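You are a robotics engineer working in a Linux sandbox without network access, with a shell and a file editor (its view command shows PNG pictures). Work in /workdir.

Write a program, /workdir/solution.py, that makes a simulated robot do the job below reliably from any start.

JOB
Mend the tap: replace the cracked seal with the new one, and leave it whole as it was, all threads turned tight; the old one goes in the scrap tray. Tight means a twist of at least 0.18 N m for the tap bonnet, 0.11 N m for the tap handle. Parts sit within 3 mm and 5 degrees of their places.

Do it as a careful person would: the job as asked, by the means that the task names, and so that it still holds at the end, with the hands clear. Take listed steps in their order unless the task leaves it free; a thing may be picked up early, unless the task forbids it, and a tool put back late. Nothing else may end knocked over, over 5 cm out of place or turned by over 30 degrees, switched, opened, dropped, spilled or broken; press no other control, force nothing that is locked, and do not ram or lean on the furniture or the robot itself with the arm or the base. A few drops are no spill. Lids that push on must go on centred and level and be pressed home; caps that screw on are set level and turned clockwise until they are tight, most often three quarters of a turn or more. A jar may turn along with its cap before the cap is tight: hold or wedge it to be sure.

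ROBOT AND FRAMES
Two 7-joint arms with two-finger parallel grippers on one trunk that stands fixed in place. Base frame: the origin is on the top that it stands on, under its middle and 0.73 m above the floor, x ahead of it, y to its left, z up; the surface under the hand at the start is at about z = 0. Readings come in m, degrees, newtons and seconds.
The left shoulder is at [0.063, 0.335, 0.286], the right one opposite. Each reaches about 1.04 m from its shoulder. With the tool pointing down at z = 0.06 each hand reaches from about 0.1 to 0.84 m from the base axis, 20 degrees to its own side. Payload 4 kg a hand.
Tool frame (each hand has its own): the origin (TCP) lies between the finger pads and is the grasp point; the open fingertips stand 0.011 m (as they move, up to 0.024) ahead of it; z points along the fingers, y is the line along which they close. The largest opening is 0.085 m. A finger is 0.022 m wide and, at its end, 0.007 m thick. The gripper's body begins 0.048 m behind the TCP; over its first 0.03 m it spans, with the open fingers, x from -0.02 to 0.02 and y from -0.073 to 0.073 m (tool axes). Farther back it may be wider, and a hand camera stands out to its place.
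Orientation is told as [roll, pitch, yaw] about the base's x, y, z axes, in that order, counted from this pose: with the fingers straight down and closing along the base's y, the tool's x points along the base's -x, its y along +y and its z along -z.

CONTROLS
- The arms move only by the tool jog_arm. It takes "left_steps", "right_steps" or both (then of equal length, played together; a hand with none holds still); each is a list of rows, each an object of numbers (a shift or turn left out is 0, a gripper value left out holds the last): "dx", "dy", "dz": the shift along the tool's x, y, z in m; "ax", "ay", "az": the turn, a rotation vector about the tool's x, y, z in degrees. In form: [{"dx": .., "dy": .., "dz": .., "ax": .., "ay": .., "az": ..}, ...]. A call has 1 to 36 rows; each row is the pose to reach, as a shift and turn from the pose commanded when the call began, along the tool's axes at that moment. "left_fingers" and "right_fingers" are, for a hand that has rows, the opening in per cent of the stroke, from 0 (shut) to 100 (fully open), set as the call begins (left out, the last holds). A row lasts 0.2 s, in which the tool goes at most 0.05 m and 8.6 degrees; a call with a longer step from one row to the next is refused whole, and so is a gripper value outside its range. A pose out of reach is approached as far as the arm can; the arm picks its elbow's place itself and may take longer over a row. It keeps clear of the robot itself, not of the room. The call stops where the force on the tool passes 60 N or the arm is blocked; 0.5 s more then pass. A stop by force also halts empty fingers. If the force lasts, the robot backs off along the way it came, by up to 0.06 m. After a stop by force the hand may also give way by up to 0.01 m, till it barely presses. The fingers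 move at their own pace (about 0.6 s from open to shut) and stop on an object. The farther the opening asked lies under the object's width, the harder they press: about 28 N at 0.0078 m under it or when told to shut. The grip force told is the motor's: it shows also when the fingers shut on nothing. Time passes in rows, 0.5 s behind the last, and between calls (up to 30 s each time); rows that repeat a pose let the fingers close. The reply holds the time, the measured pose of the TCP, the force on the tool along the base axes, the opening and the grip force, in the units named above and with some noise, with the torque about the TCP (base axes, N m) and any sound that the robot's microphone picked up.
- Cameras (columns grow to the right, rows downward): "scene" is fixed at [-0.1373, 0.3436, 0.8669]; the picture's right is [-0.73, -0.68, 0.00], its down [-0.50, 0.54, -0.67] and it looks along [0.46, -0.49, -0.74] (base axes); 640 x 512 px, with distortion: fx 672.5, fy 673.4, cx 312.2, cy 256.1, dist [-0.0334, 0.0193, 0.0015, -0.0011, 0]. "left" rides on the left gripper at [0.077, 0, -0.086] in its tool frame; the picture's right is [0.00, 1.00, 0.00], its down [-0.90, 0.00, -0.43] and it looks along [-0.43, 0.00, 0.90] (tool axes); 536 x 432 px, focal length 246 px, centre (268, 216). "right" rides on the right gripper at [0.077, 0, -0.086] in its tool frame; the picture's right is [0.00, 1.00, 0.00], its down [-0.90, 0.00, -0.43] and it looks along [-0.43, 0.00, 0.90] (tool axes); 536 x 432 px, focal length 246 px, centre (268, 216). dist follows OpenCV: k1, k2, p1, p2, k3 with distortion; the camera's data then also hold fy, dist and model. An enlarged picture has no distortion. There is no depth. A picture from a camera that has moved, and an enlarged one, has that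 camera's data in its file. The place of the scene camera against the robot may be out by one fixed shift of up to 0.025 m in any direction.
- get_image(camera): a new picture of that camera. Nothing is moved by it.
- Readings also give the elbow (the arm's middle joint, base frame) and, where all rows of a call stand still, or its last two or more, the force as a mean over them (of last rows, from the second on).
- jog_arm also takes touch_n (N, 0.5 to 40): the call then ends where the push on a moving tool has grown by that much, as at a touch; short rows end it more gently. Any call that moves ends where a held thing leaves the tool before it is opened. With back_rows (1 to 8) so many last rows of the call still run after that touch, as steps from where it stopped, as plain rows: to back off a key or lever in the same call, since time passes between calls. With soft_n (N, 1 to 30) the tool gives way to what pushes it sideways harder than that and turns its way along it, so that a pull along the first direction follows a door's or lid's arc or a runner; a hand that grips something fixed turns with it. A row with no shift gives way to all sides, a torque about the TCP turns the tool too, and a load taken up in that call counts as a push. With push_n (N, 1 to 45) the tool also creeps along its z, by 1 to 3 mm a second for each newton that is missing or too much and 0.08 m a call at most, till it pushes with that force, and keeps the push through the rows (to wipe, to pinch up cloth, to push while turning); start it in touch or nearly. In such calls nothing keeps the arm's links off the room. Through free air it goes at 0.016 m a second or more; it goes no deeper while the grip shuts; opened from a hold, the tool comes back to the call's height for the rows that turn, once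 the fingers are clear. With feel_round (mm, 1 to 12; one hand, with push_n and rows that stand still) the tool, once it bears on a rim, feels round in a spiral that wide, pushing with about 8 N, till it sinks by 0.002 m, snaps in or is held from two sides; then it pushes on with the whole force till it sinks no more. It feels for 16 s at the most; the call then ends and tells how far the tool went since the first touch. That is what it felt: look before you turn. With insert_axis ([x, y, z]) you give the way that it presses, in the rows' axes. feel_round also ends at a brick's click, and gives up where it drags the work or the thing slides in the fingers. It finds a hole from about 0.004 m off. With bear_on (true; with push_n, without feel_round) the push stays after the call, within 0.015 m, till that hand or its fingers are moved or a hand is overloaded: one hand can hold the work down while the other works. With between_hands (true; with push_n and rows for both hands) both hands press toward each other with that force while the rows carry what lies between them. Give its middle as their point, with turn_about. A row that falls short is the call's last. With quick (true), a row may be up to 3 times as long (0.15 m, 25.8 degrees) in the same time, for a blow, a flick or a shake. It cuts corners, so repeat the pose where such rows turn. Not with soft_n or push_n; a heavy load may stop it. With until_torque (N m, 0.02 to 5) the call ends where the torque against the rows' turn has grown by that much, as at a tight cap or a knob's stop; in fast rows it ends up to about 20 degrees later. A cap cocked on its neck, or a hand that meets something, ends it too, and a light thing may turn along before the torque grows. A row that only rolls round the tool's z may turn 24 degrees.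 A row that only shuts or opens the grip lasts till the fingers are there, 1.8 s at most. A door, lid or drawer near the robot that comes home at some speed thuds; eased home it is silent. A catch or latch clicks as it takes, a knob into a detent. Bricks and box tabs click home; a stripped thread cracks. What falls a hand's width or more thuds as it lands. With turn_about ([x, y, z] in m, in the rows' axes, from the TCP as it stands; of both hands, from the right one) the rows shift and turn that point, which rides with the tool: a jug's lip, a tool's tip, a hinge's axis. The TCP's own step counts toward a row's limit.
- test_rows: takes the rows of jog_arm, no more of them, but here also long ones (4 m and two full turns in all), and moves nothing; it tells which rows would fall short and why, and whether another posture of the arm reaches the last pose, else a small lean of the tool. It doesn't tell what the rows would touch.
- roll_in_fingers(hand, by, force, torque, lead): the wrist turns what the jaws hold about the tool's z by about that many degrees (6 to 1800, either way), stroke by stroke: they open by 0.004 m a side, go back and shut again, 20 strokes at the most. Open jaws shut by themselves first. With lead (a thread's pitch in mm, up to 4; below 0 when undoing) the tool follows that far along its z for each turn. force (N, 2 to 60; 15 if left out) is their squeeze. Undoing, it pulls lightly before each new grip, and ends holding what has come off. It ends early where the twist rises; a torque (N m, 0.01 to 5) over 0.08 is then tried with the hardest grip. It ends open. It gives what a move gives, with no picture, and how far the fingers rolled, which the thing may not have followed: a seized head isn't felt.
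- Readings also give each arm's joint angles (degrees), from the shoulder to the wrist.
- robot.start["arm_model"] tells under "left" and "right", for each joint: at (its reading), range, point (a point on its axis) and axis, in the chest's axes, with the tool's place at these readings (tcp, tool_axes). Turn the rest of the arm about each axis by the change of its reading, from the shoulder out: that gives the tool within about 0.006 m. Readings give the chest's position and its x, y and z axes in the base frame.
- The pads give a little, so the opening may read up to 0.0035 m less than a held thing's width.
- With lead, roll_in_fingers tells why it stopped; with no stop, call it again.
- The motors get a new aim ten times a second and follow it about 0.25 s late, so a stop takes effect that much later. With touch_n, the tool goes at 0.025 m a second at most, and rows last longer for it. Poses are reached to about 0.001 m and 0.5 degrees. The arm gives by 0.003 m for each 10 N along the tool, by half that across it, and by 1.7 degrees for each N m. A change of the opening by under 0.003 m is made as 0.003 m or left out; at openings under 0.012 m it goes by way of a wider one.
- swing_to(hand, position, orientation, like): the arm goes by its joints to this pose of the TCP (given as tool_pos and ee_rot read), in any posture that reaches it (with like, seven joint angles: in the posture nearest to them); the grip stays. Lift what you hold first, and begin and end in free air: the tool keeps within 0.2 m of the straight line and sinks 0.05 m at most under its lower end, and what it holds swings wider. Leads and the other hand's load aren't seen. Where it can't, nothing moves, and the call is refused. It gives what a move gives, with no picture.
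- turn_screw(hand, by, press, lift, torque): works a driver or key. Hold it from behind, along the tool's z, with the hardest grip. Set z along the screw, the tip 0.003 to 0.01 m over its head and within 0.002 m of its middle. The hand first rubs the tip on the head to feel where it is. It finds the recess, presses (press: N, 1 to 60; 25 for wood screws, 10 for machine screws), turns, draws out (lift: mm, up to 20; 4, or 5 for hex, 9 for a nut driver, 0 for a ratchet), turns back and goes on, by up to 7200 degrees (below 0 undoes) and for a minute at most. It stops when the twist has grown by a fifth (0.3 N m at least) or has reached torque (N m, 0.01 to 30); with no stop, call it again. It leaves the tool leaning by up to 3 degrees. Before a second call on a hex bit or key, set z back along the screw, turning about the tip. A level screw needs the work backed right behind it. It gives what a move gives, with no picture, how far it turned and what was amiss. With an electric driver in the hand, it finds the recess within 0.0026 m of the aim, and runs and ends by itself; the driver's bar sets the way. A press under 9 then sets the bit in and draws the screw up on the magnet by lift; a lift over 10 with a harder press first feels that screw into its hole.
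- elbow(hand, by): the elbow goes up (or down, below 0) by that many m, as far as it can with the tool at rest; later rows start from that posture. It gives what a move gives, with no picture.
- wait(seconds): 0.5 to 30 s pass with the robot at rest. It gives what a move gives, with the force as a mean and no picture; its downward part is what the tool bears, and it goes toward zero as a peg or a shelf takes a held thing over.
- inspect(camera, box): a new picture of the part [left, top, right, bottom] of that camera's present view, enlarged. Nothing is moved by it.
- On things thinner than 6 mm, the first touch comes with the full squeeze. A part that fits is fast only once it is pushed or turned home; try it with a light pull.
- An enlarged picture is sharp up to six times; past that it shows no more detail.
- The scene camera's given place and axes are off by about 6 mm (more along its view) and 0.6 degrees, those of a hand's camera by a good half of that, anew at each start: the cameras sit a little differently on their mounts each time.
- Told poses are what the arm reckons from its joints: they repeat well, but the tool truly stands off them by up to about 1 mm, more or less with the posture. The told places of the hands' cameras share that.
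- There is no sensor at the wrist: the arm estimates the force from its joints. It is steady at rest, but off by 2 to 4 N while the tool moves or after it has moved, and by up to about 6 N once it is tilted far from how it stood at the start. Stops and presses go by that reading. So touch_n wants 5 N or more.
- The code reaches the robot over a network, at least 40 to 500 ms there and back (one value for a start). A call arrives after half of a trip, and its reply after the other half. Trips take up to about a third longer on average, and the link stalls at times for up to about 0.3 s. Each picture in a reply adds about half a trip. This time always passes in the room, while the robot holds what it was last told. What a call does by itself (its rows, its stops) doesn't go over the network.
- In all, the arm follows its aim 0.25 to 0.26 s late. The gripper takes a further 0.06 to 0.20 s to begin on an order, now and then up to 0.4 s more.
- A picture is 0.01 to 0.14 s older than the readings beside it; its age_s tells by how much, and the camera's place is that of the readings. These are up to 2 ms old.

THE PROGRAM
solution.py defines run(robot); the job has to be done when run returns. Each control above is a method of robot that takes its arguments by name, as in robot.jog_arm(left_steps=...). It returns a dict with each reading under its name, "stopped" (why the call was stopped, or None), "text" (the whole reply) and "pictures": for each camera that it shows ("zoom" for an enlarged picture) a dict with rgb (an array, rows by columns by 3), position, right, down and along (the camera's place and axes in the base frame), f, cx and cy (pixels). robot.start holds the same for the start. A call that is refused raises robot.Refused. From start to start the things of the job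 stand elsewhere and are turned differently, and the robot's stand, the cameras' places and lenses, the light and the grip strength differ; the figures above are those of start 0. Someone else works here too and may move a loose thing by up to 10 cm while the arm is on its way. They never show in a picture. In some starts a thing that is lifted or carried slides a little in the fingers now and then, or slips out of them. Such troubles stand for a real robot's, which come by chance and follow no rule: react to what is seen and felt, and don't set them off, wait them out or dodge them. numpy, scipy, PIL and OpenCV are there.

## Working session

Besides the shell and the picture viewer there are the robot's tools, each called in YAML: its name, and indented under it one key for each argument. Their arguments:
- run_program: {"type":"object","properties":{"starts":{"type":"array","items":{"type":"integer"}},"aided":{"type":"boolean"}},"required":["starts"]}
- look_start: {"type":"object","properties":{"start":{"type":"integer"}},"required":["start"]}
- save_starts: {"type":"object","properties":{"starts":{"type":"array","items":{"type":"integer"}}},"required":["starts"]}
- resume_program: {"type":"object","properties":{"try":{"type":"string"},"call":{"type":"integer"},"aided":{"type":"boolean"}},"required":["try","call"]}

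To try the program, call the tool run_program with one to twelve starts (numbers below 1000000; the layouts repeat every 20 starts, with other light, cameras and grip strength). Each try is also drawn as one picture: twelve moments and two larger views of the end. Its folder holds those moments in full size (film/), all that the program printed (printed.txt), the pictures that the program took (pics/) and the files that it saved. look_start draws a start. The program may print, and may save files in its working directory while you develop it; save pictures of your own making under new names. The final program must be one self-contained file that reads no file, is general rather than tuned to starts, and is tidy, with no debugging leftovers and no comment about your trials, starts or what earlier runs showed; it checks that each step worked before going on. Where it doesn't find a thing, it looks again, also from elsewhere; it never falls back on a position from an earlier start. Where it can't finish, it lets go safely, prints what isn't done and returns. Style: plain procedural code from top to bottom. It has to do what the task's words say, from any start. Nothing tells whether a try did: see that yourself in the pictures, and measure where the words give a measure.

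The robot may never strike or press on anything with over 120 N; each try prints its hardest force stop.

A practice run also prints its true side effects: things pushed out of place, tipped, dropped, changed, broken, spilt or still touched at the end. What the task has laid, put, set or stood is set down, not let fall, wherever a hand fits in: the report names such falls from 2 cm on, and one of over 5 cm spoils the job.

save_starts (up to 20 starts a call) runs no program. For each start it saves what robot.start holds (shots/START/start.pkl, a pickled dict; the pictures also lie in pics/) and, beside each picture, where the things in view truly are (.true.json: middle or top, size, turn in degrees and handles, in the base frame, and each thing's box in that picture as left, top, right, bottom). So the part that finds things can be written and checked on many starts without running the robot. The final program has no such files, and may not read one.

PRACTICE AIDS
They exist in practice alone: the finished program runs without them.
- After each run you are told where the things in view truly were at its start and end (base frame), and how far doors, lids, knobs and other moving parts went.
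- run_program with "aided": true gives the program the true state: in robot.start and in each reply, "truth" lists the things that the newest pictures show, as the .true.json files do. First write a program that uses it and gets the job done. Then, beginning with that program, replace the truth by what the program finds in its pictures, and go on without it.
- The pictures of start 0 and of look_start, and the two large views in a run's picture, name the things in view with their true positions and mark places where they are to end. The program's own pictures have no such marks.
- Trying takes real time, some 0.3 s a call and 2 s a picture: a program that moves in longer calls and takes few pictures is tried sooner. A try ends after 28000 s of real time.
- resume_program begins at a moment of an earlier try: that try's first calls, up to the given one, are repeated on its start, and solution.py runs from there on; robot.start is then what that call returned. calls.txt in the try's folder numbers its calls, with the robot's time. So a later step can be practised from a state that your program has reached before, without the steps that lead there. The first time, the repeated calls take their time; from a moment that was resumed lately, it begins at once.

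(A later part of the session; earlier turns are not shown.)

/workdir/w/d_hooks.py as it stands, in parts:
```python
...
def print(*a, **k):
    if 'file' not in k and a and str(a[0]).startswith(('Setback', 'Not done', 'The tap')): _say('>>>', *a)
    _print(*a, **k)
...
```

```bash
cd /workdir/w; cat p_job.py | head -360
```

```text
# ---------------------------------------------------------------- finding things

def overlook(hand, y, lean):
    """A picture down on the table from high above; more lean looks nearer to the robot."""
    pose = np.array([0.39 - 0.0016 * lean, y, 0.42 - 0.0015 * lean, 0, lean, easy_yaw(hand, (0.36, y)) / 3])
    start = state['aim'][hand]
    waypoints = route(hand, pose) if world else [raised(start, max(0, 0.38 - start[2])), pose]
    glide(hand, path_by([start, *waypoints]) + [pose], None if state['held'] else 0.06)
    return wide_view(hand)


def views():
    """Rounds of four pictures that cover the table, each round from other places."""
    for middle in (0.05, -0.04, 0.14):
        yield [overlook(hand, middle + 0.2 * SIDE[hand], lean) for lean in (24, 0) for hand in working_hand_first()]


def views_behind():
    """Two pictures of the table round the trunk and behind the arms' bases, which hide it from the front."""
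    pics = []
    for hand in working_hand_first():
        work_with(hand)
        travel(hand, np.array([0.2, 0.1 * SIDE[hand], 0.38, 0, 24, 0]), 0.06)
        pics.append(wide_view(hand))
    return pics


def survey():
    """Map the table with both hand cameras."""
    tap = tray = seal = None
    for pics in views():
        leaflet = leaflet_cells(pics[0]) | leaflet_cells(pics[2])
        for pic in pics:
            printed = leaflet_cells(pic) | leaflet
            tap = spot_tap(pic, printed) if tap is None else tap
            tray = spot_tray(pic) if tray is None else tray
            seal = spot_blue(pic, printed) if seal is None else seal
        if tap is not None and tray is not None and seal is not None:
            world.update({'tap': tap, 'tray': tray, 'leaflet': leaflet_heights(leaflet), 'wall': far_edge(pics),
                          'last seen': {}, 'thread hand': 'right' if tap[1] > 0 else 'left'})
            world['parts'] = {part['name']: (part, on_stud(part['seat']), UP) for part in PARTS}
            world['parts']['new seal'] = (NEW_SEAL, seal, UP)
            world['first views'], world['first places'] = pics, list(world['parts'].values())
            map_clutter(pics)
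            return
    raise Setback('the tap, the scrap tray or the new seal is not to be seen')


def map_clutter(pics):
    """Mark what stands on the table besides the things that are known by name; the larger, the higher."""
    cells = [clutter_cells(pic) for pic in pics]
    looks = sum(seen for _, seen in cells)
    odd = 2 * sum(grown(odd, 0.008) & seen for odd, seen in cells) > looks
    world['clutter'] = np.zeros(odd.shape)
    for blob in blobs(odd & ~grown(height_map() > 0, 0.016), 0.0006):
        area = hull(blob).sum() * CELL ** 2
        world['clutter'][hull(blob) if area < 0.015 else blob] = 0.034 if area < 0.012 else 0.06
    world['clutter'][looks == 0] = 0.034


def study_tap(hand):
    """Take the tap's exact place, as this arm reckons it."""
    x, y, heading = world['tap']
    for yaw in (0, 60, -60):
        hover([hand], (x, y), 0.27, np.degrees(heading) + yaw, 0.05)
        pic = close_view(hand, np.array([x + 0.04 * np.cos(heading), y + 0.04 * np.sin(heading), 0]), 0.1)
        trials = [world['tap'] + [0, 0, turn] for turn in np.radians(np.arange(-6, 7, 1.5))]
        shifts = [best_shift(pic, *plate_edges(place), grid(0.001, 0.012, 0.012, 0), 2) for place in trials]
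        best = int(np.argmax([score for _, score in shifts]))
        place, match = fit_plate(pic, trials[best] + shifts[best][0], (4, 2, 2))
        if match > 0.5:
            world['tap'] = place
            world['parts'].update({part['name']: (part, on_stud(part['seat']), UP) for part in PARTS[:3]})
            return
    raise Setback('there is no clear picture of the tap')


def find_tray():
    for pics in views():
        for pic in pics:
            if (tray := spot_tray(pic)) is not None:
                world['tray'] = tray
                return
    raise Setback('the scrap tray is not to be seen')


def resting_fits(pic, part, place):
    """The best fit near a place for each way that a part can rest, and the best of them propped up on something."""
    floor = height_map()[round_cells(place, 0.01)].min()
    floor *= floor < 0.006
    fits = [find_near(pic, part, [(np.r_[place[:2], floor + resting_height(part, axis)], axis) for axis in axes], 0.03)
            for axes in resting_axes(part)]
    best = max(fits, key=lambda fit: fit[2])
    propped = find_near(pic, part, [best[:2]], 0.003, leeway=0.005)
    return [fit for fit in fits + [propped] * bool(propped[2] > best[2] + 0.1) if fit[2] > 0.45]


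def identify(part, place, yaw):
    """Look closely at a place from three sides; True if they agree that the part rests there, whichever way up."""
    pics, fits = [], []
    for turn in (0, 60, 120):
        try:
            hand = hover(SIDE, place, 0.13, (yaw + turn) * SIDE[state['hand']], 0.06, leans=(0, -25, 25))
        except Setback:
            park(state['hand'])
            return False
        pics.append(view_of(hand, part, place * [1, 1, 0] + 0.015 * UP, 0.03))
        fits += [fit for fit in resting_fits(pics[-1], part, place)
                 if all(np.linalg.norm(fit[0] - other) > 0.012 for _, other, _ in world['parts'].values())]
        if not fits:
            return False
    matches = [np.mean([find_near(pic, part, [fit[:2]], 0.001)[2] for pic in pics]) for fit in fits]
    if max(matches) < 0.53:
        return False
    centre, axis, _ = fits[np.argmax(matches)]
    world['parts'][part['name']] = (part, centre, np.sign(axis[2]) * UP if abs(axis[2]) > 0.995 else axis)
    return True


def seen_on_stud(part, least_match):
    hand = hover([world['thread hand']], world['tap'], max(0.16, part['seat'] + 0.08), 0, 0.05)
    return height_on_stud(hand, part, STUD_TOP + part['height'] / 2 - part['seat'], least_match) is not None


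def look_for(part):
    """Find a part that has fallen or been moved: on the stud, or wherever the table looks different."""
    last = world['last seen'].get(part['name'], world['tap'])
    near_stud = np.linalg.norm(last[:2] - world['tap'][:2]) < 0.05
    if near_stud and seen_on_stud(part, 0.7):
        return
    for yaw, pics in zip((0, 30, -30), views()):
        world['tray'] = next((tray for tray in map(spot_tray, pics) if tray is not None), world['tray'])
        known = list(world['parts'].values()) + world['first places']
        open_table = (world['leaflet'] < 0.06) & ~ROBOT_CELLS & (CELLS[..., 0] < world['wall'])
        worth = novelty(pics + views_behind(), world['first views'], known) * open_table
        places = peaks(worth / (1 + distances(last) / 0.3), 4, 0.03) + [last]
        blue = [spot_blue(pic, world['leaflet'] > 0) for pic in pics[:2] if part is NEW_SEAL]
        if any(identify(part, place, yaw) for place in blue + places if place is not None):
            return
    if not seen_on_stud(part, 0.55):
        raise Setback(f"the {part['name']} is not to be found")


def free_spots(hands):
    """Bare places on the table near the tap that these hands get at with ease, the best first."""
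    bare = (height_map() == 0) & WORK_AREA & (CELLS[..., 0] < world['wall'])
    room = cv2.distanceTransform(bare.astype(np.uint8), cv2.DIST_L2, 5) * CELL
    worth = 6 * np.minimum(room, 0.085) - distances(world['tap']) - 3 * np.maximum(0, 0.16 - CELLS[..., 0])
    for hand in SIDE:
        out = distances(SHOULDER * [1, SIDE[hand], 1])
        worth -= 5 * np.maximum(0, abs(out - 0.46) - 0.16 if hand in hands else 0.19 - out)
    return peaks(np.where(room > 0.035, worth, -np.inf), 6, 0.05)


# ---------------------------------------------------------------- taking and setting down

def on_stud(height):
    return np.r_[world['tap'][:2], height]


def is_on_stud(part):
    known = world['parts'].get(part['name'])
    return known is not None and same_place(known[1], world['tap']) and known[1][2] > 0.07


def open_for(part):
    return part['width'] + 0.013


def shut_on(hand, part):
    set_fingers(hand, part['shut'])
    if reading(hand, 'finger_force') < 1.5 or abs(reading(hand, 'width') - part['width'] + 0.001) > 0.0035:
        set_fingers(hand, open_for(part))
        world['parts'].pop(part['name'], None)
        raise Setback(f"the {part['name']} is not between the fingers")


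def note_held(hand, part, centre, axis):
    pose = measured(hand)
    axes = axes_of(pose)
    state['held'] = (part, ((centre - pose[:3]) @ axes) * [1, 0, 1], in_tool(part, axis, pose))
    del world['parts'][part['name']]


def held_centre(pose):
    return pose[:3] + axes_of(pose) @ state['held'][1]


def release(hand, axis=UP):
    part, centre = state['held'][0], held_centre(measured(hand))
    state['held'], world['parts'][part['name']] = None, (part, centre, axis)
    world['last seen'][part['name']] = centre
    set_fingers(hand, open_for(part))


def in_tool(part, axis, pose):
    """A part's axis in the tool's axes; of a seal's two ends, the one toward the hand counts as its top."""
    axis = axis @ axes_of(pose)
    return -axis if axis[2] > 0 and not part['turns'] else axis


def righting_lean(axis):
    """The lean that brings a held part upright, from its axis in the tool's axes."""
    return np.degrees(np.arctan2(axis[0], -axis[2]))


def over_floor(pose, floor):
    """The pose, raised where needed to keep the fingertips off the floor."""
    lean = np.radians(pose[4])
    return raised(pose, max(0, floor + 0.024 * np.cos(lean) + 0.011 * abs(np.sin(lean)) - pose[2]))


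def grasp_pose(part, centre, axis, yaw, lean=0.0):
    pose = np.r_[centre + part['grip'] * axis, 0, lean, yaw]
    pose[:3] -= part['depth'] * axes_of(pose)[:, 2]
    return over_floor(pose, max(0, centre[2] - resting_height(part, axis)) + 0.0022)


def carry_pose(centre, yaw, tipped=0.0):
    """The pose that has the held part's centre there, and its axis upright or tipped by so many degrees."""
    _, offset, axis = state['held']
    pose = np.array([0, 0, 0, 0, righting_lean(axis) + tipped, yaw])
    pose[:3] = centre - axes_of(pose) @ offset
    return pose


def yaws_for(axis):
    """The yaws that put the line of the jaws across a part's axis."""
    heading = np.degrees(np.arctan2(axis[1], axis[0]))
    return YAWS if abs(axis[2]) > 0.99 else [yaw for yaw in (heading - 180, heading, heading + 180) if abs(yaw) < 165]


def failures(hand, pose):
    """How often a pose like this one was out of reach or gave no hold."""
    return sum(hand == other and all(abs(pose - tried) < [0.03, 0.03, 0.015, 90, 15, 20])
               for other, tried in state['failed'])


def grips(part, centre, axis, tops):
    """The ways to take a part, as (cost, hand, pose, the lean that would then bring it upright)."""
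    poses = [grasp_pose(part, centre, axis, yaw, lean) for yaw in yaws_for(axis) for lean in LEANS]
    return [(awkwardness(hand, pose, open_for(part), tops) + 70 * failures(hand, pose), hand, pose,
             righting_lean(in_tool(part, axis, pose))) for hand in SIDE for pose in poses]


def can_lean(lean):
    return LEANS[0] - 3 < lean < LEANS[-1] + 5


def detour(lean):
    """The cost of first setting down a part that is held so: upright if the hand can lean that far, else lying."""
    return 15 + (lean / 22) ** 2 if can_lean(lean) else 60 if can_lean(lean + 90) or can_lean(lean - 90) else np.inf


def least_strain(hand, place, leans):
    return min(strain(hand, np.r_[place, 0, lean, yaw]) for yaw in YAWS for lean in leans)


def clear_of_stud(part, height):
    """How far a part with its centre at this height has to rise to be well above the stud."""
    return STUD_TOP + 0.012 + part['height'] / 2 - height


def reach_round(part, onward):
    """Bring an open hand round a part and give the hand, or None if there is no room for the fingers."""
    _, centre, axis = world['parts'][part['name']]
    options = [(cost + min(onward(hand, lean), detour(lean)), hand, [backed(pose, 0.05), pose])
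               for cost, hand, pose, lean in grips(part, centre, axis, obstacles(centre)) if cost < np.inf]
    if not any(option[0] < np.inf for option in options):
        return None
    hand, pose = first_in_reach(options)
    state['failed'].append((hand, pose))
    travel(hand, backed(pose, 0.05), open_for(part))
    for radius in (0.012, 0.004):
        centre, axis = see_part(hand, part, centre, axis, radius)
        pose = grasp_pose(part, centre, axis, min(yaws_for(axis), key=lambda yaw: abs(yaw - pose[5])), pose[4])
        go(hand, backed(pose, (pose - state['aim'][hand])[:3] @ axes_of(pose)[:, 2]))
        if not feel_to(hand, pose) and not is_at(hand, pose):
            free_the_hand()
            return None
    return hand


def press_on(part, top):
    """Set the shut fingertips on this point of a part's top; gives the hand."""
    tops = obstacles(world['parts'][part['name']][1])
    poses = [over_floor(backed(np.r_[top, 0, lean, yaw], 0.024), top[2] - 0.002) for yaw in YAWS for lean in LEANS[:-2]]
    hand, pose = first_in_reach([(awkwardness(hand, pose, 0, tops), hand, [backed(pose, 0.05), pose])
                                 for hand in SIDE for pose in poses])
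    travel(hand, backed(pose, 0.05), 0)
    feel_to(hand, backed(pose, -0.003), force=6, pace=0.003)
    return hand


def drag_clear(part):
    """Draw a part that is hemmed in out into the open: a lying handle by its foot, else under the fingertips."""
    _, centre, axis = world['parts'][part['name']]
    crowd = cv2.GaussianBlur((height_map(centre) > 0.006).astype(np.float32), (0, 0), 0.02 / CELL)
    if is_on_stud(part) or crowd[round_cells(centre, 0.003)].max() < 0.02:
        return
    goal = peaks(np.where(round_cells(centre, 0.035), -crowd, -np.inf), 1, 0)[0]
    way = np.r_[(goal - centre)[:2], 0, 0, 0, 0]
    if part is HANDLE and abs(axis[2]) < 0.5 and (hand := reach_round(HANDLE_FOOT, lambda hand, lean: 0)):
        shut_on(hand, HANDLE_FOOT)
        feel_to(hand, state['aim'][hand] + way)
    else:
        hand = press_on(part, centre + 0.1 * way[:3] + resting_height(part, -axis) * UP)
        jog(hand, straight(state['aim'][hand], state['aim'][hand] + way, 0.003), bound=True, push_n=7)
    del world['parts'][part['name']]
    world['last seen'][part['name']] = goal


def pick_up(part, onward):
    """Take a part that is not screwed on; onward(hand, lean) is the cost of going on with it so. Gives the hand."""
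    world['last seen'][part['name']] = world['parts'][part['name']][1]
    hand = reach_round(part, onward)
    if not hand:
        drag_clear(part)
        raise Setback(f"the fingers do not get round the {part['name']}")
    (_, centre, axis), pose = world['parts'][part['name']], state['aim'][hand]
    away = raised(pose, clear_of_stud(part, centre[2])) if is_on_stud(part) else backed(pose, 0.04)
    shut_on(hand, part)
    note_held(hand, part, centre, axis)
    if not feel_to(hand, away, force=12):
        release(hand, axis)
        raise Setback(f"the {part['name']} does not come away")
    state['failed'].pop()
    return hand


def fetch(part, onward):
    """Get a part into a hand that can go on with it, by way of the table where it has to be righted or passed on."""
    for _ in range(5):
        hand = unscrew(part) if part['turns'] and is_on_stud(part) else pick_up(part, onward)
        see_held(hand)
        if onward(hand, righting_lean(state['held'][2])) < 15:
            return hand
        put_aside(hand, min(SIDE, key=lambda other: onward(other, 0)))
    raise Setback(f"there is no good hold on the {part['name']}")


def bring_over(hand, centre, lift, yaw, tipped=0.0):
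    """Carry the held part to that much above a place, minding how it sits in the fingers."""
    travel(hand, raised(carry_pose(centre, yaw, tipped), lift))
    for _ in range(3):
        as_thought = see_held(hand)
        if not can_lean(righting_lean(state['held'][2]) + tipped):
            raise Setback('the part has swung too far in the fingers')
        go(hand, raised(carry_pose(centre, yaw, tipped), lift))
        if as_thought:
            break


def lower_to(hand, pose, force=6):
    """Lower the held part till it bears on something; gives how far over the pose. A seal is too soft to be felt."""
    feel_to(hand, raised(pose, -0.005 if state['held'][0]['turns'] else -0.001), force, pace=0.003)
    return measured(hand)[2] - pose[2]


def set_down(hand, centre, yaw, tipped, floor):
```

```bash
cd /workdir/w; cat p_job.py | tail -n +361
```

```text
    """Lower the held part to a floor, let go and see it rest there; gives its centre."""
    part = state['held'][0]
    pose = over_floor(carry_pose(centre, yaw, tipped), floor)
    axis = axes_of(pose) @ state['held'][2]
    if lower_to(hand, pose) > 0.003:
        world['clutter'][round_cells(centre, 0.01)] = 0.01
        raise Setback(f"the {part['name']} does not get down to its place")
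    release(hand, axis)
    go(hand, raised(state['aim'][hand], 0.05))
    axis = max(sum(resting_axes(part), []), key=lambda rest: rest @ axis if part['turns'] else abs(rest @ axis))
    return see_part(hand, part, np.r_[centre[:2], floor + resting_height(part, axis)], axis, 0.008)[0]


def put_aside(hand, next_hand):
    """Stand the held part on a bare place of the table, or else lay it so that the next grip can right it."""
    (part, _, held_axis), tops, options = state['held'], obstacles(), []
    lean = righting_lean(held_axis)
    tipped = 0 if can_lean(lean) else -90 * np.sign(lean)
    for rank, spot in enumerate(free_spots({hand, next_hand})):
        for yaw in YAWS:
            axis = axes_of([0, 0, 0, 0, lean + tipped, yaw]) @ held_axis
            centre = spot + resting_height(part, axis) * UP
            pose = over_floor(carry_pose(centre, yaw, tipped), 0)
            cost = rank + awkwardness(hand, pose, open_for(part), tops)
            if tipped and cost < np.inf:
                cost += min(grip[0] + detour(grip[3]) for grip in grips(part, centre, axis, tops))
            options.append((cost, hand, [raised(pose, 0.04), pose]))
    _, pose = first_in_reach(options)
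    centre = np.r_[held_centre(pose)[:2], resting_height(part, axes_of(pose) @ held_axis)]
    bring_over(hand, centre, 0.04, pose[5], tipped)
    set_down(hand, centre, pose[5], tipped, 0.0)


# ---------------------------------------------------------------- the stud and its threads

def stud_pose(part, height, yaw):
    return grasp_pose(part, on_stud(height), UP, yaw)


def stroke_yaws(hand, part):
    """The least and the greatest yaw of a stroke of the wrist on the tap."""
    tops, options = obstacles(world['tap']), []
    for low in range(-150, 151 - STROKE, 10):
        sweep = [stud_pose(part, part['seat'], low + turn) for turn in range(0, STROKE + 1, 30)]
        cost = max(awkwardness(hand, pose, open_for(part), tops) for pose in sweep)
        options.append((cost, hand, [raised(sweep[0], 0.07)] + sweep))
    high = first_in_reach(options)[1][5]
    return high - STROKE, high


def centre_on_stud(hand):
    """Shut jaws centre themselves on a part on the stud, which tells the axis's place along their line."""
    pose = measured(hand)
    across = axes_of(pose)[:2, 1]
    world['tap'][:2] += 0.6 * across * ((pose[:2] - world['tap'][:2]) @ across)


def stroke(hand, start, end, pull=0.0, opening=None, rate=24, **options):
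    """Turn the tool on the stud's axis from one pose to the other, and pull upward if asked; True unless stopped."""
    path = [state['aim'][hand], start] + straight(start, end, turn=rate) + [raised(end, pull)] * 2 * (pull > 0)
    return jog(hand, path, opening, bound=True, **options)


def unscrew(part):
    """Turn a part off its thread stroke by stroke, with a light pull after each, and lift it off; gives the hand."""
    hand = world['thread hand']
    low, high = stroke_yaws(hand, part)
    height, lead = world['parts'][part['name']][1][2], part['pitch'] * STROKE / 360
    travel(hand, raised(stud_pose(part, height, low), max(clear_of_stud(part, height), 0.045)), open_for(part))
    if not feel_to(hand, stud_pose(part, height, low)):
        raise Setback(f"the fingers do not get round the {part['name']}")
    for _ in range((part['turns'] + 3) * 360 // STROKE):
        shut_on(hand, part)
        centre_on_stud(hand)
        end = stud_pose(part, height + lead, high)
        stroke(hand, stud_pose(part, height, low), end, pull=0.003)
        height = min(height + lead, part['seat'] + part['turns'] * part['pitch'] + 0.002)
        if measured(hand)[2] > end[2] + 0.0018:
            note_held(hand, part, on_stud(height + 0.0025), UP)
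            if feel_to(hand, raised(state['aim'][hand], clear_of_stud(part, height + 0.003)), force=12):
                return hand
            state['held'] = None
        else:
            centre_on_stud(hand)
        world['parts'][part['name']] = (part, on_stud(height), UP)
        stroke(hand, stud_pose(part, height, high), stud_pose(part, height, low), opening=open_for(part))
    raise Setback(f"the {part['name']} does not come off its thread")


def feel_for_stud(hand, pose):
    """Feel round with a part that bears on the stud's top till it sinks; gives how far over the pose it then is."""
    jog(hand, [state['aim'][hand]] * 2, bound=True, push_n=8, feel_round=4)
    short = measured(hand)[2] - pose[2]
    if abs(short) < 0.003:
        world['tap'][:2] = held_centre(measured(hand))[:2]
    return short


def put_on_stud(part, yaws):
    """Fetch a part and lower it over the stud, to its seat or to the start of its thread; gives the hand."""
    centre = on_stud(part['seat'] + part['turns'] * part['pitch'])
    lift = clear_of_stud(part, centre[2])

    def onward(hand, lean):
        fit = hand == world['thread hand'] and abs(lean) < (12 if part['turns'] else 22)
        return (lean / 10) ** 2 if fit else np.inf

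    hand = fetch(part, onward)
    tops, poses = obstacles(centre), [carry_pose(centre, yaw) for yaw in yaws]
    options = [(awkwardness(hand, pose, open_for(part), tops), hand, [raised(pose, lift), pose]) for pose in poses]
    yaw = first_in_reach(options)[1][5]
    for _ in range(4):
        bring_over(hand, centre, lift, yaw)
        pose = carry_pose(centre, yaw)
        short = lower_to(hand, pose)
        if 0.003 < short < lift - 0.02:
            short = lower_to(hand, pose, 12)
        if short > 0.003 and part['turns']:
            short = feel_for_stud(hand, pose)
        if abs(short) < 0.003:
            return hand
        go(hand, raised(pose, lift))
    raise Setback(f"the {part['name']} does not go onto the stud")


def twist_at_rest(hand):
    state['readings'] = state['robot'].wait(seconds=0.5)
    return reading(hand, 'ft_torque')[2]


def tighten(hand, part, yaw):
    """Turn on a little at a time; True if letting go then takes the twist of a tight thread off the wrist.

    The torque reading drifts while the arm moves, and slipping pads carry less between the bonnet's ribs.
    """
    for turn in (50, 9, 9, 9, 9, 9, 9):
        shut_on(hand, part)
        stroke(hand, stud_pose(part, part['seat'], yaw), stud_pose(part, part['seat'], yaw - turn), rate=5)
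        held, yaw = twist_at_rest(hand), yaw - turn
        set_fingers(hand, open_for(part))
        if held - twist_at_rest(hand) > TIGHT:
            return True
    return False


def screw_on(hand, low, high):
    """Screw the held part down from the start of its thread: all its turns, and on till it has twice proved tight."""
    part = state['held'][0]
    lead, rest = part['pitch'] * STROKE / 360, held_centre(measured(hand))[2] - 0.0005
    jog(hand, [carry_pose(on_stud(rest - lead * k / 16), high - STROKE * k / 16) for k in range(17)], bound=True)
    release(hand)
    to_go, proofs = 360 * part['turns'] - STROKE, 0
    go(hand, stud_pose(part, part['seat'] + part['pitch'] * to_go / 360, low))
    for _ in range((part['turns'] + 4) * 360 // STROKE):
        height = part['seat'] + part['pitch'] * max(to_go, 0) / 360
        stroke(hand, stud_pose(part, height, measured(hand)[5]), stud_pose(part, height, high), opening=open_for(part))
        if to_go > 15:
            shut_on(hand, part)
            centre_on_stud(hand)
            end = stud_pose(part, max(height - lead, part['seat']), low)
            if stroke(hand, stud_pose(part, height, high), end, rate=20, until_torque=0.33):
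                centre_on_stud(hand)
            to_go -= high - measured(hand)[5]
        elif tighten(hand, part, high):
            proofs += 1
            if proofs == 2:
                return
    raise Setback(f"the {part['name']} does not get tight")


def check_seated(hand, part):
    """Lift the open hand and see that the part sits at its proper height."""
    go(hand, raised(state['aim'][hand], 0.055))
    for turn in (0, -45 * np.sign(state['aim'][hand][5] or 1)):
        go(hand, state['aim'][hand] + [0, 0, 0, 0, 0, turn])
        height = height_on_stud(hand, part, 0.008, 0.55)
        if height is not None and height < 0.0025:
            return
    if height is None:
        del world['parts'][part['name']]
    raise Setback(f"the {part['name']} is not at its seat")


# ---------------------------------------------------------------- the steps of the job

def get_ready():
    """Map the table roughly, find the cameras' true places, and map it again with them."""
    state['mount'] = {hand: np.zeros(6) for hand in SIDE}
    survey()
    for hand in SIDE:
        calibrate(hand)
    park('right')
    survey()
    world['first views'] += views_behind()
    map_clutter(world['first views'])
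    study_tap(world['thread hand'])


def take_off(part):
    if is_on_stud(part):
        hand = unscrew(part)
        put_aside(hand, hand)


def in_tray(hand, place):
    """Whether the tray's red floor is seen all round this place."""
    ring = round_cells(place, 0.032) & ~round_cells(place, 0.02)
    red, seen = red_cells(wide_view(hand), TRAY_FLOOR)
    return red[ring].sum() > 0.7 * max(seen[ring].sum(), 0.4 * ring.sum())


def lies_in_tray(part):
    known, floor = world['parts'].get(part['name']), box_cells(world['tray'], -0.06, 0.06, 0.045)
    return known is not None and known[1][2] < 0.02 and floor[round_cells(known[1], 0.004)].all()


def lay_in_tray(hand, part):
    """Set the held part down in or near the tray's middle, wherever the tray now stands."""
    for _ in range(3):
        middle, tops, options = np.r_[world['tray'][:2], TRAY_FLOOR + part['height'] / 2], obstacles(), []
        for shift in grid(0.015, 0.015, 0.015, 0):
            for tipped in (0, 10, -10, 20, -20):
                poses = [over_floor(carry_pose(middle + shift, yaw, tipped), TRAY_FLOOR) for yaw in YAWS]
                options += [(awkwardness(hand, pose, open_for(part), tops) + abs(tipped) / 5 + 600 * np.linalg.norm(shift),
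                             hand, [raised(pose, 0.08), pose]) for pose in poses]
        _, pose = first_in_reach(options)
        centre, tipped = np.r_[held_centre(pose)[:2], middle[2]], pose[4] - righting_lean(state['held'][2])
        bring_over(hand, centre, 0.08, pose[5], tipped)
        if in_tray(hand, centre):
            break
        find_tray()
    else:
        raise Setback('the scrap tray is not where it should be')
    if not in_tray(hand, set_down(hand, centre, pose[5], tipped, TRAY_FLOOR)):
        find_tray()
        if not lies_in_tray(part):
            raise Setback(f"the {part['name']} lies beside the scrap tray")


def scrap(part):
    ease = {hand: least_strain(hand, np.r_[world['tray'][:2], 0.03], LEANS[1:-3]) for hand in SIDE}
    try:
        hand = fetch(part, lambda hand, lean: ease[hand] + (lean / 22) ** 2 if can_lean(lean) else np.inf)
    except Setback:
        if not lies_in_tray(part):
            raise
    else:
        lay_in_tray(hand, part)


def slip_on(part):
    hand = put_on_stud(part, YAWS)
    release(hand)
    check_seated(hand, part)


def put_back(part):
    low, high = stroke_yaws(world['thread hand'], part)
    hand = put_on_stud(part, [high])
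    screw_on(hand, low, high)
    check_seated(hand, part)


def free_the_hand():
    """Take the working hand up and out of things, and set down what it holds, to be looked at afresh."""
    hand = state['hand']
    if not state['held'] and reading(hand, 'finger_force') > 1.5:
        set_fingers(hand, reading(hand, 'width') + 0.013)
    by = np.clip(0.25 - state['aim'][hand][2], 0, 0.06)
    feel_to(hand, (raised if state['held'] else backed)(state['aim'][hand], by), force=15)
    if state['held']:
        part = state['held'][0]
        see_held(hand)
        put_aside(hand, hand)
        del world['parts'][part['name']]


def attempt(step, *parts):
    """Do a step; after a setback find its part again and start it over. True if it got done."""
    for setbacks in range(10):
        try:
            for part in parts:
                if setbacks:
                    free_the_hand()
                if setbacks > 1:
                    park(state['hand'])
                if part['name'] not in world['parts']:
                    look_for(part)
            step(*parts)
            return True
        except (Setback, state['robot'].Refused) as problem:
            print(f'Setback: {problem}.')
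    return False


def withdraw():
    free_the_hand()
    for hand in working_hand_first():
        park(hand)


def run(robot):
    world.clear()
    state.update(robot=robot, readings=robot.wait(seconds=0.5), held=None, hand='right', camera={}, failed=[])
    state['aim'] = {hand: measured(hand) for hand in SIDE}
    steps = [('find the things', get_ready), ('take off the handle', take_off, HANDLE),
             ('take off the bonnet', take_off, BONNET), ('scrap the cracked seal', scrap, OLD_SEAL),
             ('fit the new seal', slip_on, NEW_SEAL), ('screw on the bonnet', put_back, BONNET),
             ('screw on the handle', put_back, HANDLE)]
    undone, blocked = [], False
    for name, step, *parts in steps:
        if blocked or not attempt(step, *parts):
            undone.append(name)
            # A cracked seal that has rolled out of reach is no reason to leave the tap in pieces.
            blocked = blocked or step is not scrap or state['held'] or is_on_stud(OLD_SEAL)
    print('Not done: ' + ', '.join(undone) + '.' if undone else 'The tap is mended.')
    for _ in range(3 * bool(world)):
        try:
            withdraw()
            break
        except (Setback, robot.Refused) as problem:
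            print(f'Setback while withdrawing: {problem}.')
```

```bash
cd /workdir/runs; grep -n "STEP\|#16[3-9]\|#17[0-9]\|#18[0-9]\|#19[0-9]" 058_start182/log.txt | cut -c1-330 | head -90
```

```text
1:   1.1 #1 STEP []
40:  61.6 #37 STEP ['handle']
156: 255.1 #120 STEP ['bonnet']
202: 367.2 #163 see bonnet match 0.80 [324.2, 97.6, 11.5] [0.0, 0.0, 1.0] moved [0.2, -0.4, 0.0] err None 050_see_bonnet
203: 367.2 #163 STEP ['cracked seal']
204: 367.2 #163 scrap ['cracked seal']
205: 367.2 #163 pick_up ['cracked seal']
206: 367.2 #164 plan left [120.0, -20.0, 112.0] [0.0, 0.0, 0.0] cost 1.6
207: 367.2 #165   jog l travel 11 [120.8, -20.7, 162.9] [0.2, 0.0, 0.1] F [0.0, 0.1, 2.2] Tz 0.11 w 34.0 0.1 el 0.68  
208: 371.4 #166 see cracked seal match 0.83 [119.9, -19.9, 91.5] [0.01, -0.0, 1.0] moved [-0.3, -0.0, 0.0] err None 051_see_cracked_seal
209: 371.4 #167   jog l reach_rou 2 [120.1, -19.9, 163.2] [0.2, 0.1, 0.2] F [0.9, -0.1, 0.5] Tz 0.09 w 34.0 0.1 el 0.68  
210: 372.6 #168   jog l feel_to 11 [120.2, -19.5, 112.5] [0.3, 0.1, 0.2] F [-0.8, 1.3, 1.1] Tz 0.18 w 34.0 0.2 el 0.67  
211: 375.5 #169 see cracked seal match 0.75 [120.0, -19.9, 91.7] [0.01, -0.0, 1.0] moved [0.0, -0.0, 0.1] err None 052_see_cracked_seal
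212: 375.5 #170   jog l reach_rou 2 [120.2, -19.8, 112.9] [0.2, 0.1, 0.2] F [-1.0, 1.3, 0.8] Tz 0.17 w 34.0 0.0 el 0.67  
213: 376.7 #171   jog l feel_to 1 [120.5, -20.7, 112.7] [-0.3, 0.1, 0.1] F [-0.5, 1.9, 0.1] Tz 0.07 w 34.0 0.0 el 0.67  
214: 377.5 #172   jog l set_finge 1 [120.5, -20.8, 112.5] [-0.3, 0.0, 0.1] F [-0.4, 1.8, 0.0] Tz 0.08 w 20.7 20.2 el 0.67  
215: 378.7 #173   jog l feel_to 11 [119.7, -19.9, 166.1] [-0.3, 0.0, 0.1] F [0.7, 1.5, -0.8] Tz -0.15 w 20.7 20.1 el 0.69  
216: 381.5 #174 held cracked seal match 0.83 [0.5, -0.1, 19.3] [-0.1, -0.2] was [0.5, 0.0, 20.8] [-0.6, -0.4] err None 053_held_cracked_seal
217: 381.5 #175   test left hand would fall short: row 3, 4, 5, 6 (row 3: the arm would meet the other arm; short by 0.076 m and 36.0 degrees; another po
218: 381.5 #176   test left hand would fall short: row 3, 4, 5, 6 (row 3: the arm would meet the other arm; short by 0.073 m and 31.0 degrees; another po
219: 381.5 #177   test left hand would fall short: row 3, 4, 5, 6 (row 3: the arm would meet the other arm; short by 0.139 m and 52.0 degrees; another po
220: 381.5 #178   test left hand would fall short: row 3, 4, 5, 6 (row 3: the arm would meet the other arm; short by 0.117 m and 34.0 degrees; no clear p
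221: 381.5 #179   test left hand would fall short: row 3, 4, 5, 6 (row 3: the arm would meet the other arm; short by 0.054 m and 24.0 degrees; another po
222: 381.5 #180 plan left [184.0, -332.0, 30.0] [0.0, -10.1, 150.0] cost 11.8
223: 381.5 #181   jog l travel 25 [169.9, -263.3, 189.1] [-0.2, -7.6, 116.8] F [-0.8, 1.4, 0.1] Tz -0.07 w 20.7 20.0 el 0.52  
224: 389.5 #182   jog l travel 6 [170.4, -264.1, 187.7] [-0.2, -7.6, 117.3] F [-1.0, 1.2, 0.2] Tz 0.02 w 20.7 20.5 el 0.52  
225: 390.3 #183   jog l travel 6 [170.2, -264.1, 188.0] [-0.1, -7.6, 117.3] F [-1.2, 1.1, 0.4] Tz 0.02 w 20.7 20.7 el 0.52  
226: 391.1 #183 >>> Setback: the left arm did not get to where it was sent.
227: 391.1 #183 free_the_hand []
228: 391.1 #184   jog l feel_to 12 [170.2, -264.1, 187.9] [-0.2, -7.6, 117.3] F [-1.2, 1.1, 0.4] Tz 0.01 w 20.7 20.3 el 0.52  
229: 391.9 #185 held cracked seal match 0.85 [0.2, 0.8, 20.0] [0.1, -0.2] was [0.5, 0.0, 19.3] [-0.1, -0.2] err None 054_held_cracked_seal
230: 391.9 #185 put_aside ['left', 'left']
231: 391.9 #185 peaks [([354.0, 6.0], 0.24), ([400.0, 26.0], 0.23), ([334.0, 198.0], 0.2), ([422.0, 72.0], 0.19), ([382.0, 182.0], 0.18), ([422.0, 122.0], 0.18)]
232: 391.9 #186   test left hand would fall short: row 1, 2 (row 1: the arm would meet the other arm; short by 0.038 m and 0.0 degrees; another posture o
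233: 391.9 #187   test left hand would fall short: row 1, 2 (row 1: the arm would meet the other arm; short by 0.058 m and 0.0 degrees; another posture o
234: 391.9 #188   test left hand would fall short: row 1, 2 (row 1: the arm would meet the other arm; short by 0.078 m and 0.0 degrees; another posture o
235: 391.9 #189   test left hand would fall short: row 1, 2 (row 1: the arm would meet the other arm; short by 0.058 m and 0.0 degrees; another posture o
236: 391.9 #190   test left hand would fall short: row 1, 2 (row 1: the arm would meet the other arm; short by 0.058 m and 0.0 degrees; another posture o
237: 391.9 #191   test left hand would fall short: row 1, 2 (row 1: the arm would meet the other arm; short by 0.018 m and 0.0 degrees; another posture o
238: 391.9 #192   test left hand would fall short: row 1, 2 (row 1: the arm would meet the other arm; short by 0.018 m and 0.0 degrees; another posture o
239: 391.9 #193   test left hand would fall short: row 1, 2 (row 1: the arm would meet the other arm; short by 0.078 m and 0.0 degrees; another posture o
240: 391.9 #194   test left hand would fall short: row 1, 2 (row 1: the arm would meet the other arm; short by 0.018 m and 0.0 degrees; another posture o
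241: 391.9 #195   test left hand would fall short: row 1, 2 (row 1: the arm would meet the other arm; short by 0.018 m and 0.0 degrees; another posture o
242: 391.9 #196   test left hand would fall short: row 1, 2 (row 1: the arm would meet the other arm; short by 0.018 m and 0.0 degrees; another posture o
243: 391.9 #197   test left hand would fall short: row 1, 2 (row 1: the arm would meet the other arm; short by 0.018 m and 0.0 degrees; another posture o
244: 391.9 #198   test left hand would fall short: row 1, 2 (row 1: the arm would meet the other arm; short by 0.018 m and 0.0 degrees; another posture o
245: 391.9 #199   test left hand would fall short: row 1, 2 (row 1: the arm would meet the other arm; short by 0.018 m and 0.0 degrees; another posture o
```

```bash
cd /workdir/runs; for d in $(ls -d *_start{2,22,42,62,82,102,122,142,162,182} 2>/dev/null); do echo "== $d"; awk '/STEP \[.cracked seal/{f=1} /STEP \[.new seal/{f=0} f' $d/log.txt 2>/dev/null | grep -v "see \|held \|reach_rou\|feel_to\|set_finge" | cut -c1-260 | head -24 | tail -18; done 2>/dev/null | tail -120; python3 - <<'E'
import re
t=open('/workdir/runs/058_start182/calls.txt').read().split('\n')
for l in t[174:186]: print(l[:400])
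E
```

```text
 384.5 #175 wide 028_wide_left
 384.5 #175 in_tray True [178.8, -333.8, 9.6]
== 037_start82
 321.2 #158   test left hand would fall short: row 3, 4, 5, 6 (row 3: the arm would meet the other arm; short by 0.074 m and 31.0 degrees; another po
 321.2 #159   test left hand would fall short: row 3, 4, 5, 6 (row 3: the arm would meet the other arm; short by 0.142 m and 53.0 degrees; another po
 321.2 #160   test left hand would fall short: row 3, 4, 5, 6 (row 3: the arm would meet the other arm; short by 0.119 m and 34.0 degrees; no clear p
 321.2 #161   test left hand would fall short: row 3, 4, 5, 6 (row 3: the arm would meet the other arm; short by 0.118 m and 28.0 degrees; another po
 321.2 #162   test left hand would fall short: row 3, 4, 5, 6 (row 3: the arm would meet the other arm; short by 0.134 m and 25.0 degrees; another po
 321.2 #163   test left hand would fall short: row 3, 4, 5 (row 3: the arm would meet the other arm; short by 0.074 m and 31.0 degrees; another postu
 321.2 #164   test left hand would fall short: row 3, 4, 5, 6 (row 3: the arm would meet the other arm; short by 0.112 m and 33.0 degrees; another po
 321.2 #165   test left hand would fall short: row 3, 4, 5, 6 (row 3: the arm would meet the other arm; short by 0.108 m and 26.0 degrees; another po
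 321.2 #166   test left hand would fall short: row 3, 4, 5, 6 (row 3: the arm would meet the other arm; short by 0.156 m and 59.0 degrees; another po
 321.2 #167   test left hand would fall short: row 3, 4, 5, 6 (row 3: the arm would meet the other arm; short by 0.117 m and 22.0 degrees; another po
 321.2 #168   test left hand would fall short: row 3, 4 (row 3: joint 4 at its end (1 is at the shoulder); short by 0.005 m and 2.0 degrees; another 
 321.2 #169   test left hand would fall short: row 3, 4, 5, 6 (row 3: the arm would meet the other arm; short by 0.156 m and 52.0 degrees; another po
 321.2 #170   test left hand would fall short: row 3, 4, 5, 6 (row 3: the arm would meet the other arm; short by 0.072 m and 14.0 degrees; another po
 321.2 #171   test left hand would fall short: row 3, 4, 5, 6 (row 3: the arm would meet the other arm; short by 0.107 m and 21.0 degrees; another po
 321.2 #172   test left hand would fall short: row 3, 4, 5, 6 (row 3: the arm would meet the other arm; short by 0.103 m and 15.0 degrees; another po
 321.2 #173   test left hand would fall short: row 3, 4, 5, 6 (row 3: the arm would meet the other arm; short by 0.097 m and 10.0 degrees; another po
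 321.2 #174   test left hand would fall short: row 3, 4, 5, 6 (row 3: the arm would meet the other arm; short by 0.088 m and 6.0 degrees; another pos
 321.2 #175   test left hand would fall short: row 3, 4, 5, 6 (row 3: the arm is stretched; short by 0.029 m and 12.0 degrees; no clear posture reach
== 038_start82
== 040_start102
 321.3 #156   test left hand would fall short: row 3, 4, 5, 6 (row 3: the arm would meet the other arm; short by 0.072 m and 30.0 degrees; another po
 321.3 #157   test left hand would fall short: row 3, 4, 5, 6 (row 3: the arm would meet the other arm; short by 0.141 m and 53.0 degrees; another po
 321.3 #158   test left hand would fall short: row 3, 4, 5, 6 (row 3: the arm would meet the other arm; short by 0.119 m and 34.0 degrees; no clear p
 321.3 #159   test left hand would fall short: row 3, 4, 5 (row 3: the arm would meet the other arm; short by 0.049 m and 22.0 degrees; another postu
 321.3 #160   test left hand would fall short: row 3, 4, 5, 6 (row 3: the arm would meet the other arm; short by 0.118 m and 28.0 degrees; another po
 321.3 #161   test left hand would fall short: row 3, 4 (row 3: joint 4 at its end (1 is at the shoulder); short by 0.006 m and 2.0 degrees; another 
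 321.3 #162   test left hand would fall short: row 3, 4, 5, 6 (row 3: the arm would meet the other arm; short by 0.087 m and 36.0 degrees; another po
 321.3 #163   test left hand would fall short: row 3, 4, 5 (row 3: the arm would meet the other arm; short by 0.071 m and 30.0 degrees; another postu
 321.3 #164   test left hand would fall short: row 3, 4, 5 (row 3: the arm would meet the other arm; short by 0.051 m and 26.0 degrees; another postu
 321.3 #165   test left hand would fall short: row 3, 4, 5, 6 (row 3: the arm would meet the other arm; short by 0.133 m and 25.0 degrees; another po
 321.3 #166 plan left [197.0, -332.0, 29.0] [0.0, -0.1, 150.0] cost 13.0
 321.3 #167   jog l travel 18 [182.0, -272.9, 187.7] [-0.2, -0.2, 121.3] F [-0.3, -0.1, 1.6] Tz 0.04 w 20.5 17.9 el 0.55  
 331.6 #168   jog l travel 7 [196.4, -331.0, 107.9] [-0.1, -0.2, 150.1] F [1.1, 0.2, 1.2] Tz 0.03 w 20.5 17.3 el 0.46  
 333.9 #170   jog l bring_ove 2 [197.5, -331.2, 107.5] [0.0, 0.3, 150.0] F [0.8, -0.1, 1.1] Tz 0.03 w 20.5 17.8 el 0.47  
 335.7 #172   jog l bring_ove 2 [197.5, -331.1, 107.3] [0.0, 0.3, 150.1] F [0.8, -0.1, 1.1] Tz 0.0 w 20.5 17.6 el 0.47  
 337.1 #174   jog l bring_ove 2 [197.8, -330.3, 106.5] [0.0, 0.8, 150.1] F [1.0, 0.0, 0.4] Tz 0.07 w 20.5 17.8 el 0.47  
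 338.5 #175 wide 026_wide_left
 338.5 #175 in_tray True [197.0, -331.4, 9.5]
== 048_start122
 304.1 #157   test left hand would fall short: row 3, 4 (row 3: the arm would meet the other arm; short by 0.046 m and 20.0 degrees; another posture 
 304.1 #158   test left hand would fall short: row 3, 4, 5, 6 (row 3: the arm would meet the other arm; short by 0.042 m and 16.0 degrees; another po
 304.1 #159   test left hand would fall short: row 3, 4, 5, 6 (row 3: the arm would meet the other arm; short by 0.006 m and 2.0 degrees; no clear po
 304.1 #160   test left hand would fall short: row 3, 4 (row 3: the arm would meet the other arm; short by 0.023 m and 10.0 degrees; another posture 
 304.1 #161   test left hand would fall short: row 3, 4, 5, 6 (row 3: the arm would meet the other arm; short by 0.071 m and 17.0 degrees; another po
 304.1 #162 plan left [196.0, -332.0, 29.0] [0.0, -0.5, 150.0] cost 12.6
 304.1 #163   jog l travel 18 [181.7, -272.3, 188.7] [0.1, -0.4, 121.3] F [-0.5, 0.5, -0.5] Tz 0.15 w 20.8 8.2 el 0.55  
 312.2 #164   jog l travel 7 [196.0, -331.4, 109.6] [0.1, -0.5, 150.0] F [-1.0, -0.5, -0.4] Tz -0.11 w 20.8 7.7 el 0.46  
 314.2 #166   jog l bring_ove 4 [194.4, -330.6, 108.6] [0.2, 6.8, 150.2] F [0.6, -1.2, -1.1] Tz -0.03 w 20.8 7.3 el 0.49  
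 316.0 #167   jog l bring_ove 3 [194.0, -330.0, 108.7] [0.2, 6.8, 150.2] F [0.9, -1.2, -1.1] Tz 0.01 w 20.8 7.6 el 0.49  
 316.8 #168   jog l bring_ove 4 [194.0, -329.9, 108.5] [0.2, 6.8, 150.2] F [0.8, -1.1, -1.0] Tz 0.0 w 20.8 7.9 el 0.49  
 317.6 #169   jog l bring_ove 4 [194.0, -330.0, 108.5] [0.2, 6.8, 150.2] F [0.8, -1.1, -1.0] Tz -0.01 w 20.8 7.5 el 0.49  
 318.4 #169 >>> Setback: the left arm did not get to where it was sent.
 318.4 #169 free_the_hand []
 321.4 #171 put_aside ['left', 'left']
 321.4 #171 peaks [([400.0, 20.0], 0.23), ([416.0, 68.0], 0.2), ([298.0, -32.0], 0.19), ([450.0, 30.0], 0.18), ([438.0, 114.0], 0.17), ([254.0, 92.0], 0.15)]
 321.4 #172 plan left [400.0, 19.0, 28.0] [0.0, 0.6, 30.0] cost 0.7
 321.4 #173   jog l travel 28 [400.3, 18.5, 69.6] [0.1, 0.2, 30.1] F [-1.7, 0.2, 0.2] Tz 0.09 w 20.8 7.7 el 0.61  
== 048_start142
 318.4 #145 plan left [121.0, -20.0, 112.0] [0.0, 0.0, 0.0] cost 1.6
 318.4 #146   jog l travel 12 [121.6, -20.0, 162.6] [0.1, 0.3, 0.2] F [1.9, 0.1, 0.0] Tz -0.02 w 33.1 0.1 el 0.69  
 333.4 #156   test left hand would fall short: row 3, 4, 5, 6 (row 3: the arm would meet the other arm; short by 0.075 m and 35.0 degrees; another po
 333.4 #157   test left hand would fall short: row 3, 4, 5, 6 (row 3: the arm would meet the other arm; short by 0.073 m and 31.0 degrees; another po
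 333.4 #158   test left hand would fall short: row 3, 4, 5, 6 (row 3: the arm would meet the other arm; short by 0.139 m and 52.0 degrees; another po
 333.4 #159   test left hand would fall short: row 3, 4 (row 3: joint 4 at its end (1 is at the shoulder); short by 0.005 m and 2.0 degrees; another 
 333.4 #160   test left hand would fall short: row 3, 4, 5, 6 (row 3: the arm would meet the other arm; short by 0.054 m and 24.0 degrees; another po
 333.4 #161   test left hand would fall short: row 3, 4, 5 (row 3: the arm would meet the other arm; short by 0.073 m and 31.0 degrees; another postu
 333.4 #162 plan left [195.0, -331.0, 29.0] [0.0, 0.1, 150.0] cost 12.1
 333.4 #163   jog l travel 18 [181.1, -272.1, 188.1] [-0.1, -0.1, 121.3] F [-1.2, -0.8, 1.1] Tz -0.02 w 20.9 14.1 el 0.55  
 342.2 #164   jog l travel 7 [195.3, -330.9, 108.3] [-0.1, 0.0, 150.0] F [0.9, -1.5, 0.6] Tz 0.0 w 20.9 15.3 el 0.46  
 344.3 #166   jog l bring_ove 2 [193.5, -330.8, 109.5] [0.0, 0.5, 150.0] F [0.7, -3.1, -0.4] Tz 0.12 w 20.9 14.7 el 0.47  
 345.6 #168   jog l bring_ove 2 [193.1, -330.2, 108.9] [-0.1, 0.0, 150.0] F [0.5, -1.6, 0.4] Tz 0.11 w 20.9 15.4 el 0.47  
 347.0 #169 wide 024_wide_left
 347.0 #169 in_tray True [194.9, -331.1, 9.5]
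 354.3 #172   jog l set_down 3 [193.7, -330.6, 77.8] [-0.1, 0.0, 150.0] F [-0.1, -1.3, 1.4] Tz 0.07 w 33.1 0.2 el 0.46  
 355.6 #174 wide 026_wide_left
 355.6 #174 in_tray True [195.0, -330.6, 9.6]
== 049_start122
== 050_start122
== 051_start142
== 056_start162
 323.8 #151 STEP ['cracked seal']
 323.8 #151 scrap ['cracked seal']
 323.8 #151 pick_up ['cracked seal']
 323.8 #152 plan left [119.0, -20.0, 112.0] [0.0, 0.0, 0.0] cost 1.6
 323.8 #153   jog l travel 12 [116.9, -19.8, 161.0] [-0.2, -0.4, 0.0] F [-0.1, 0.8, -0.8] Tz 0.02 w 33.1 0.1 el 0.69  
 338.6 #163   test left hand would fall short: row 3, 4, 5, 6 (row 3: the arm would meet the other arm; short by 0.071 m and 34.0 degrees; another po
 338.6 #164   test left hand would fall short: row 3, 4, 5, 6 (row 3: the arm would meet the other arm; short by 0.071 m and 30.0 degrees; another po
 338.6 #165   test left hand would fall short: row 3, 4, 5, 6 (row 3: the arm would meet the other arm; short by 0.138 m and 53.0 degrees; another po
 338.6 #166   test left hand would fall short: row 3, 4, 5, 6 (row 3: the arm would meet the other arm; short by 0.117 m and 34.0 degrees; no clear p
 338.6 #167 plan left [184.0, -331.0, 30.0] [0.0, -10.0, 150.0] cost 11.6
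 338.6 #168   jog l travel 25 [169.2, -266.8, 188.1] [-0.1, -8.1, 118.6] F [1.3, 1.0, -2.1] Tz 0.39 w 20.9 10.7 el 0.52  
 347.0 #169   jog l travel 6 [183.7, -330.7, 110.6] [0.1, -10.2, 149.9] F [1.1, 0.0, -2.0] Tz 0.11 w 20.9 11.3 el 0.42  
 348.9 #171   jog l bring_ove 2 [183.7, -330.7, 110.5] [0.1, -10.2, 149.9] F [1.1, -0.1, -1.9] Tz 0.13 w 20.9 11.0 el 0.42  
 350.7 #172 wide 026_wide_left
 350.7 #172 in_tray True [180.9, -329.6, 9.5]
 358.3 #175   jog l set_down 3 [184.4, -331.3, 79.7] [0.1, -9.7, 150.0] F [0.2, 1.4, -2.2] Tz 0.12 w 33.1 0.0 el 0.41  
 359.5 #177 wide 028_wide_left
 359.5 #177 in_tray True [181.0, -332.3, 9.5]
== 058_start182
 381.5 #176   test left hand would fall short: row 3, 4, 5, 6 (row 3: the arm would meet the other arm; short by 0.073 m and 31.0 degrees; another po
 381.5 #177   test left hand would fall short: row 3, 4, 5, 6 (row 3: the arm would meet the other arm; short by 0.139 m and 52.0 degrees; another po
 381.5 #178   test left hand would fall short: row 3, 4, 5, 6 (row 3: the arm would meet the other arm; short by 0.117 m and 34.0 degrees; no clear p
 381.5 #179   test left hand would fall short: row 3, 4, 5, 6 (row 3: the arm would meet the other arm; short by 0.054 m and 24.0 degrees; another po
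 381.5 #180 plan left [184.0, -332.0, 30.0] [0.0, -10.1, 150.0] cost 11.8
 381.5 #181   jog l travel 25 [169.9, -263.3, 189.1] [-0.2, -7.6, 116.8] F [-0.8, 1.4, 0.1] Tz -0.07 w 20.7 20.0 el 0.52  
 389.5 #182   jog l travel 6 [170.4, -264.1, 187.7] [-0.2, -7.6, 117.3] F [-1.0, 1.2, 0.2] Tz 0.02 w 20.7 20.5 el 0.52  
 390.3 #183   jog l travel 6 [170.2, -264.1, 188.0] [-0.1, -7.6, 117.3] F [-1.2, 1.1, 0.4] Tz 0.02 w 20.7 20.7 el 0.52  
 391.1 #183 >>> Setback: the left arm did not get to where it was sent.
 391.1 #183 free_the_hand []
 391.9 #185 put_aside ['left', 'left']
 391.9 #185 peaks [([354.0, 6.0], 0.24), ([400.0, 26.0], 0.23), ([334.0, 198.0], 0.2), ([422.0, 72.0], 0.19), ([382.0, 182.0], 0.18), ([422.0, 122.0], 0.18)]
 391.9 #186   test left hand would fall short: row 1, 2 (row 1: the arm would meet the other arm; short by 0.038 m and 0.0 degrees; another posture o
 391.9 #187   test left hand would fall short: row 1, 2 (row 1: the arm would meet the other arm; short by 0.058 m and 0.0 degrees; another posture o
 391.9 #188   test left hand would fall short: row 1, 2 (row 1: the arm would meet the other arm; short by 0.078 m and 0.0 degrees; another posture o
 391.9 #189   test left hand would fall short: row 1, 2 (row 1: the arm would meet the other arm; short by 0.058 m and 0.0 degrees; another posture o
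 391.9 #190   test left hand would fall short: row 1, 2 (row 1: the arm would meet the other arm; short by 0.058 m and 0.0 degrees; another posture o
 391.9 #191   test left hand would fall short: row 1, 2 (row 1: the arm would meet the other arm; short by 0.018 m and 0.0 degrees; another posture o
175 383.5 s test_rows
176 383.8 s test_rows
177 384.1 s test_rows
178 384.4 s test_rows
179 384.6 s test_rows
180 385.0 s test_rows
181 389.5 s jog_arm
182 390.3 s jog_arm
183 391.1 s jog_arm
184 391.9 s jog_arm
185 392.1 s inspect
186 393.3 s test_rows
```

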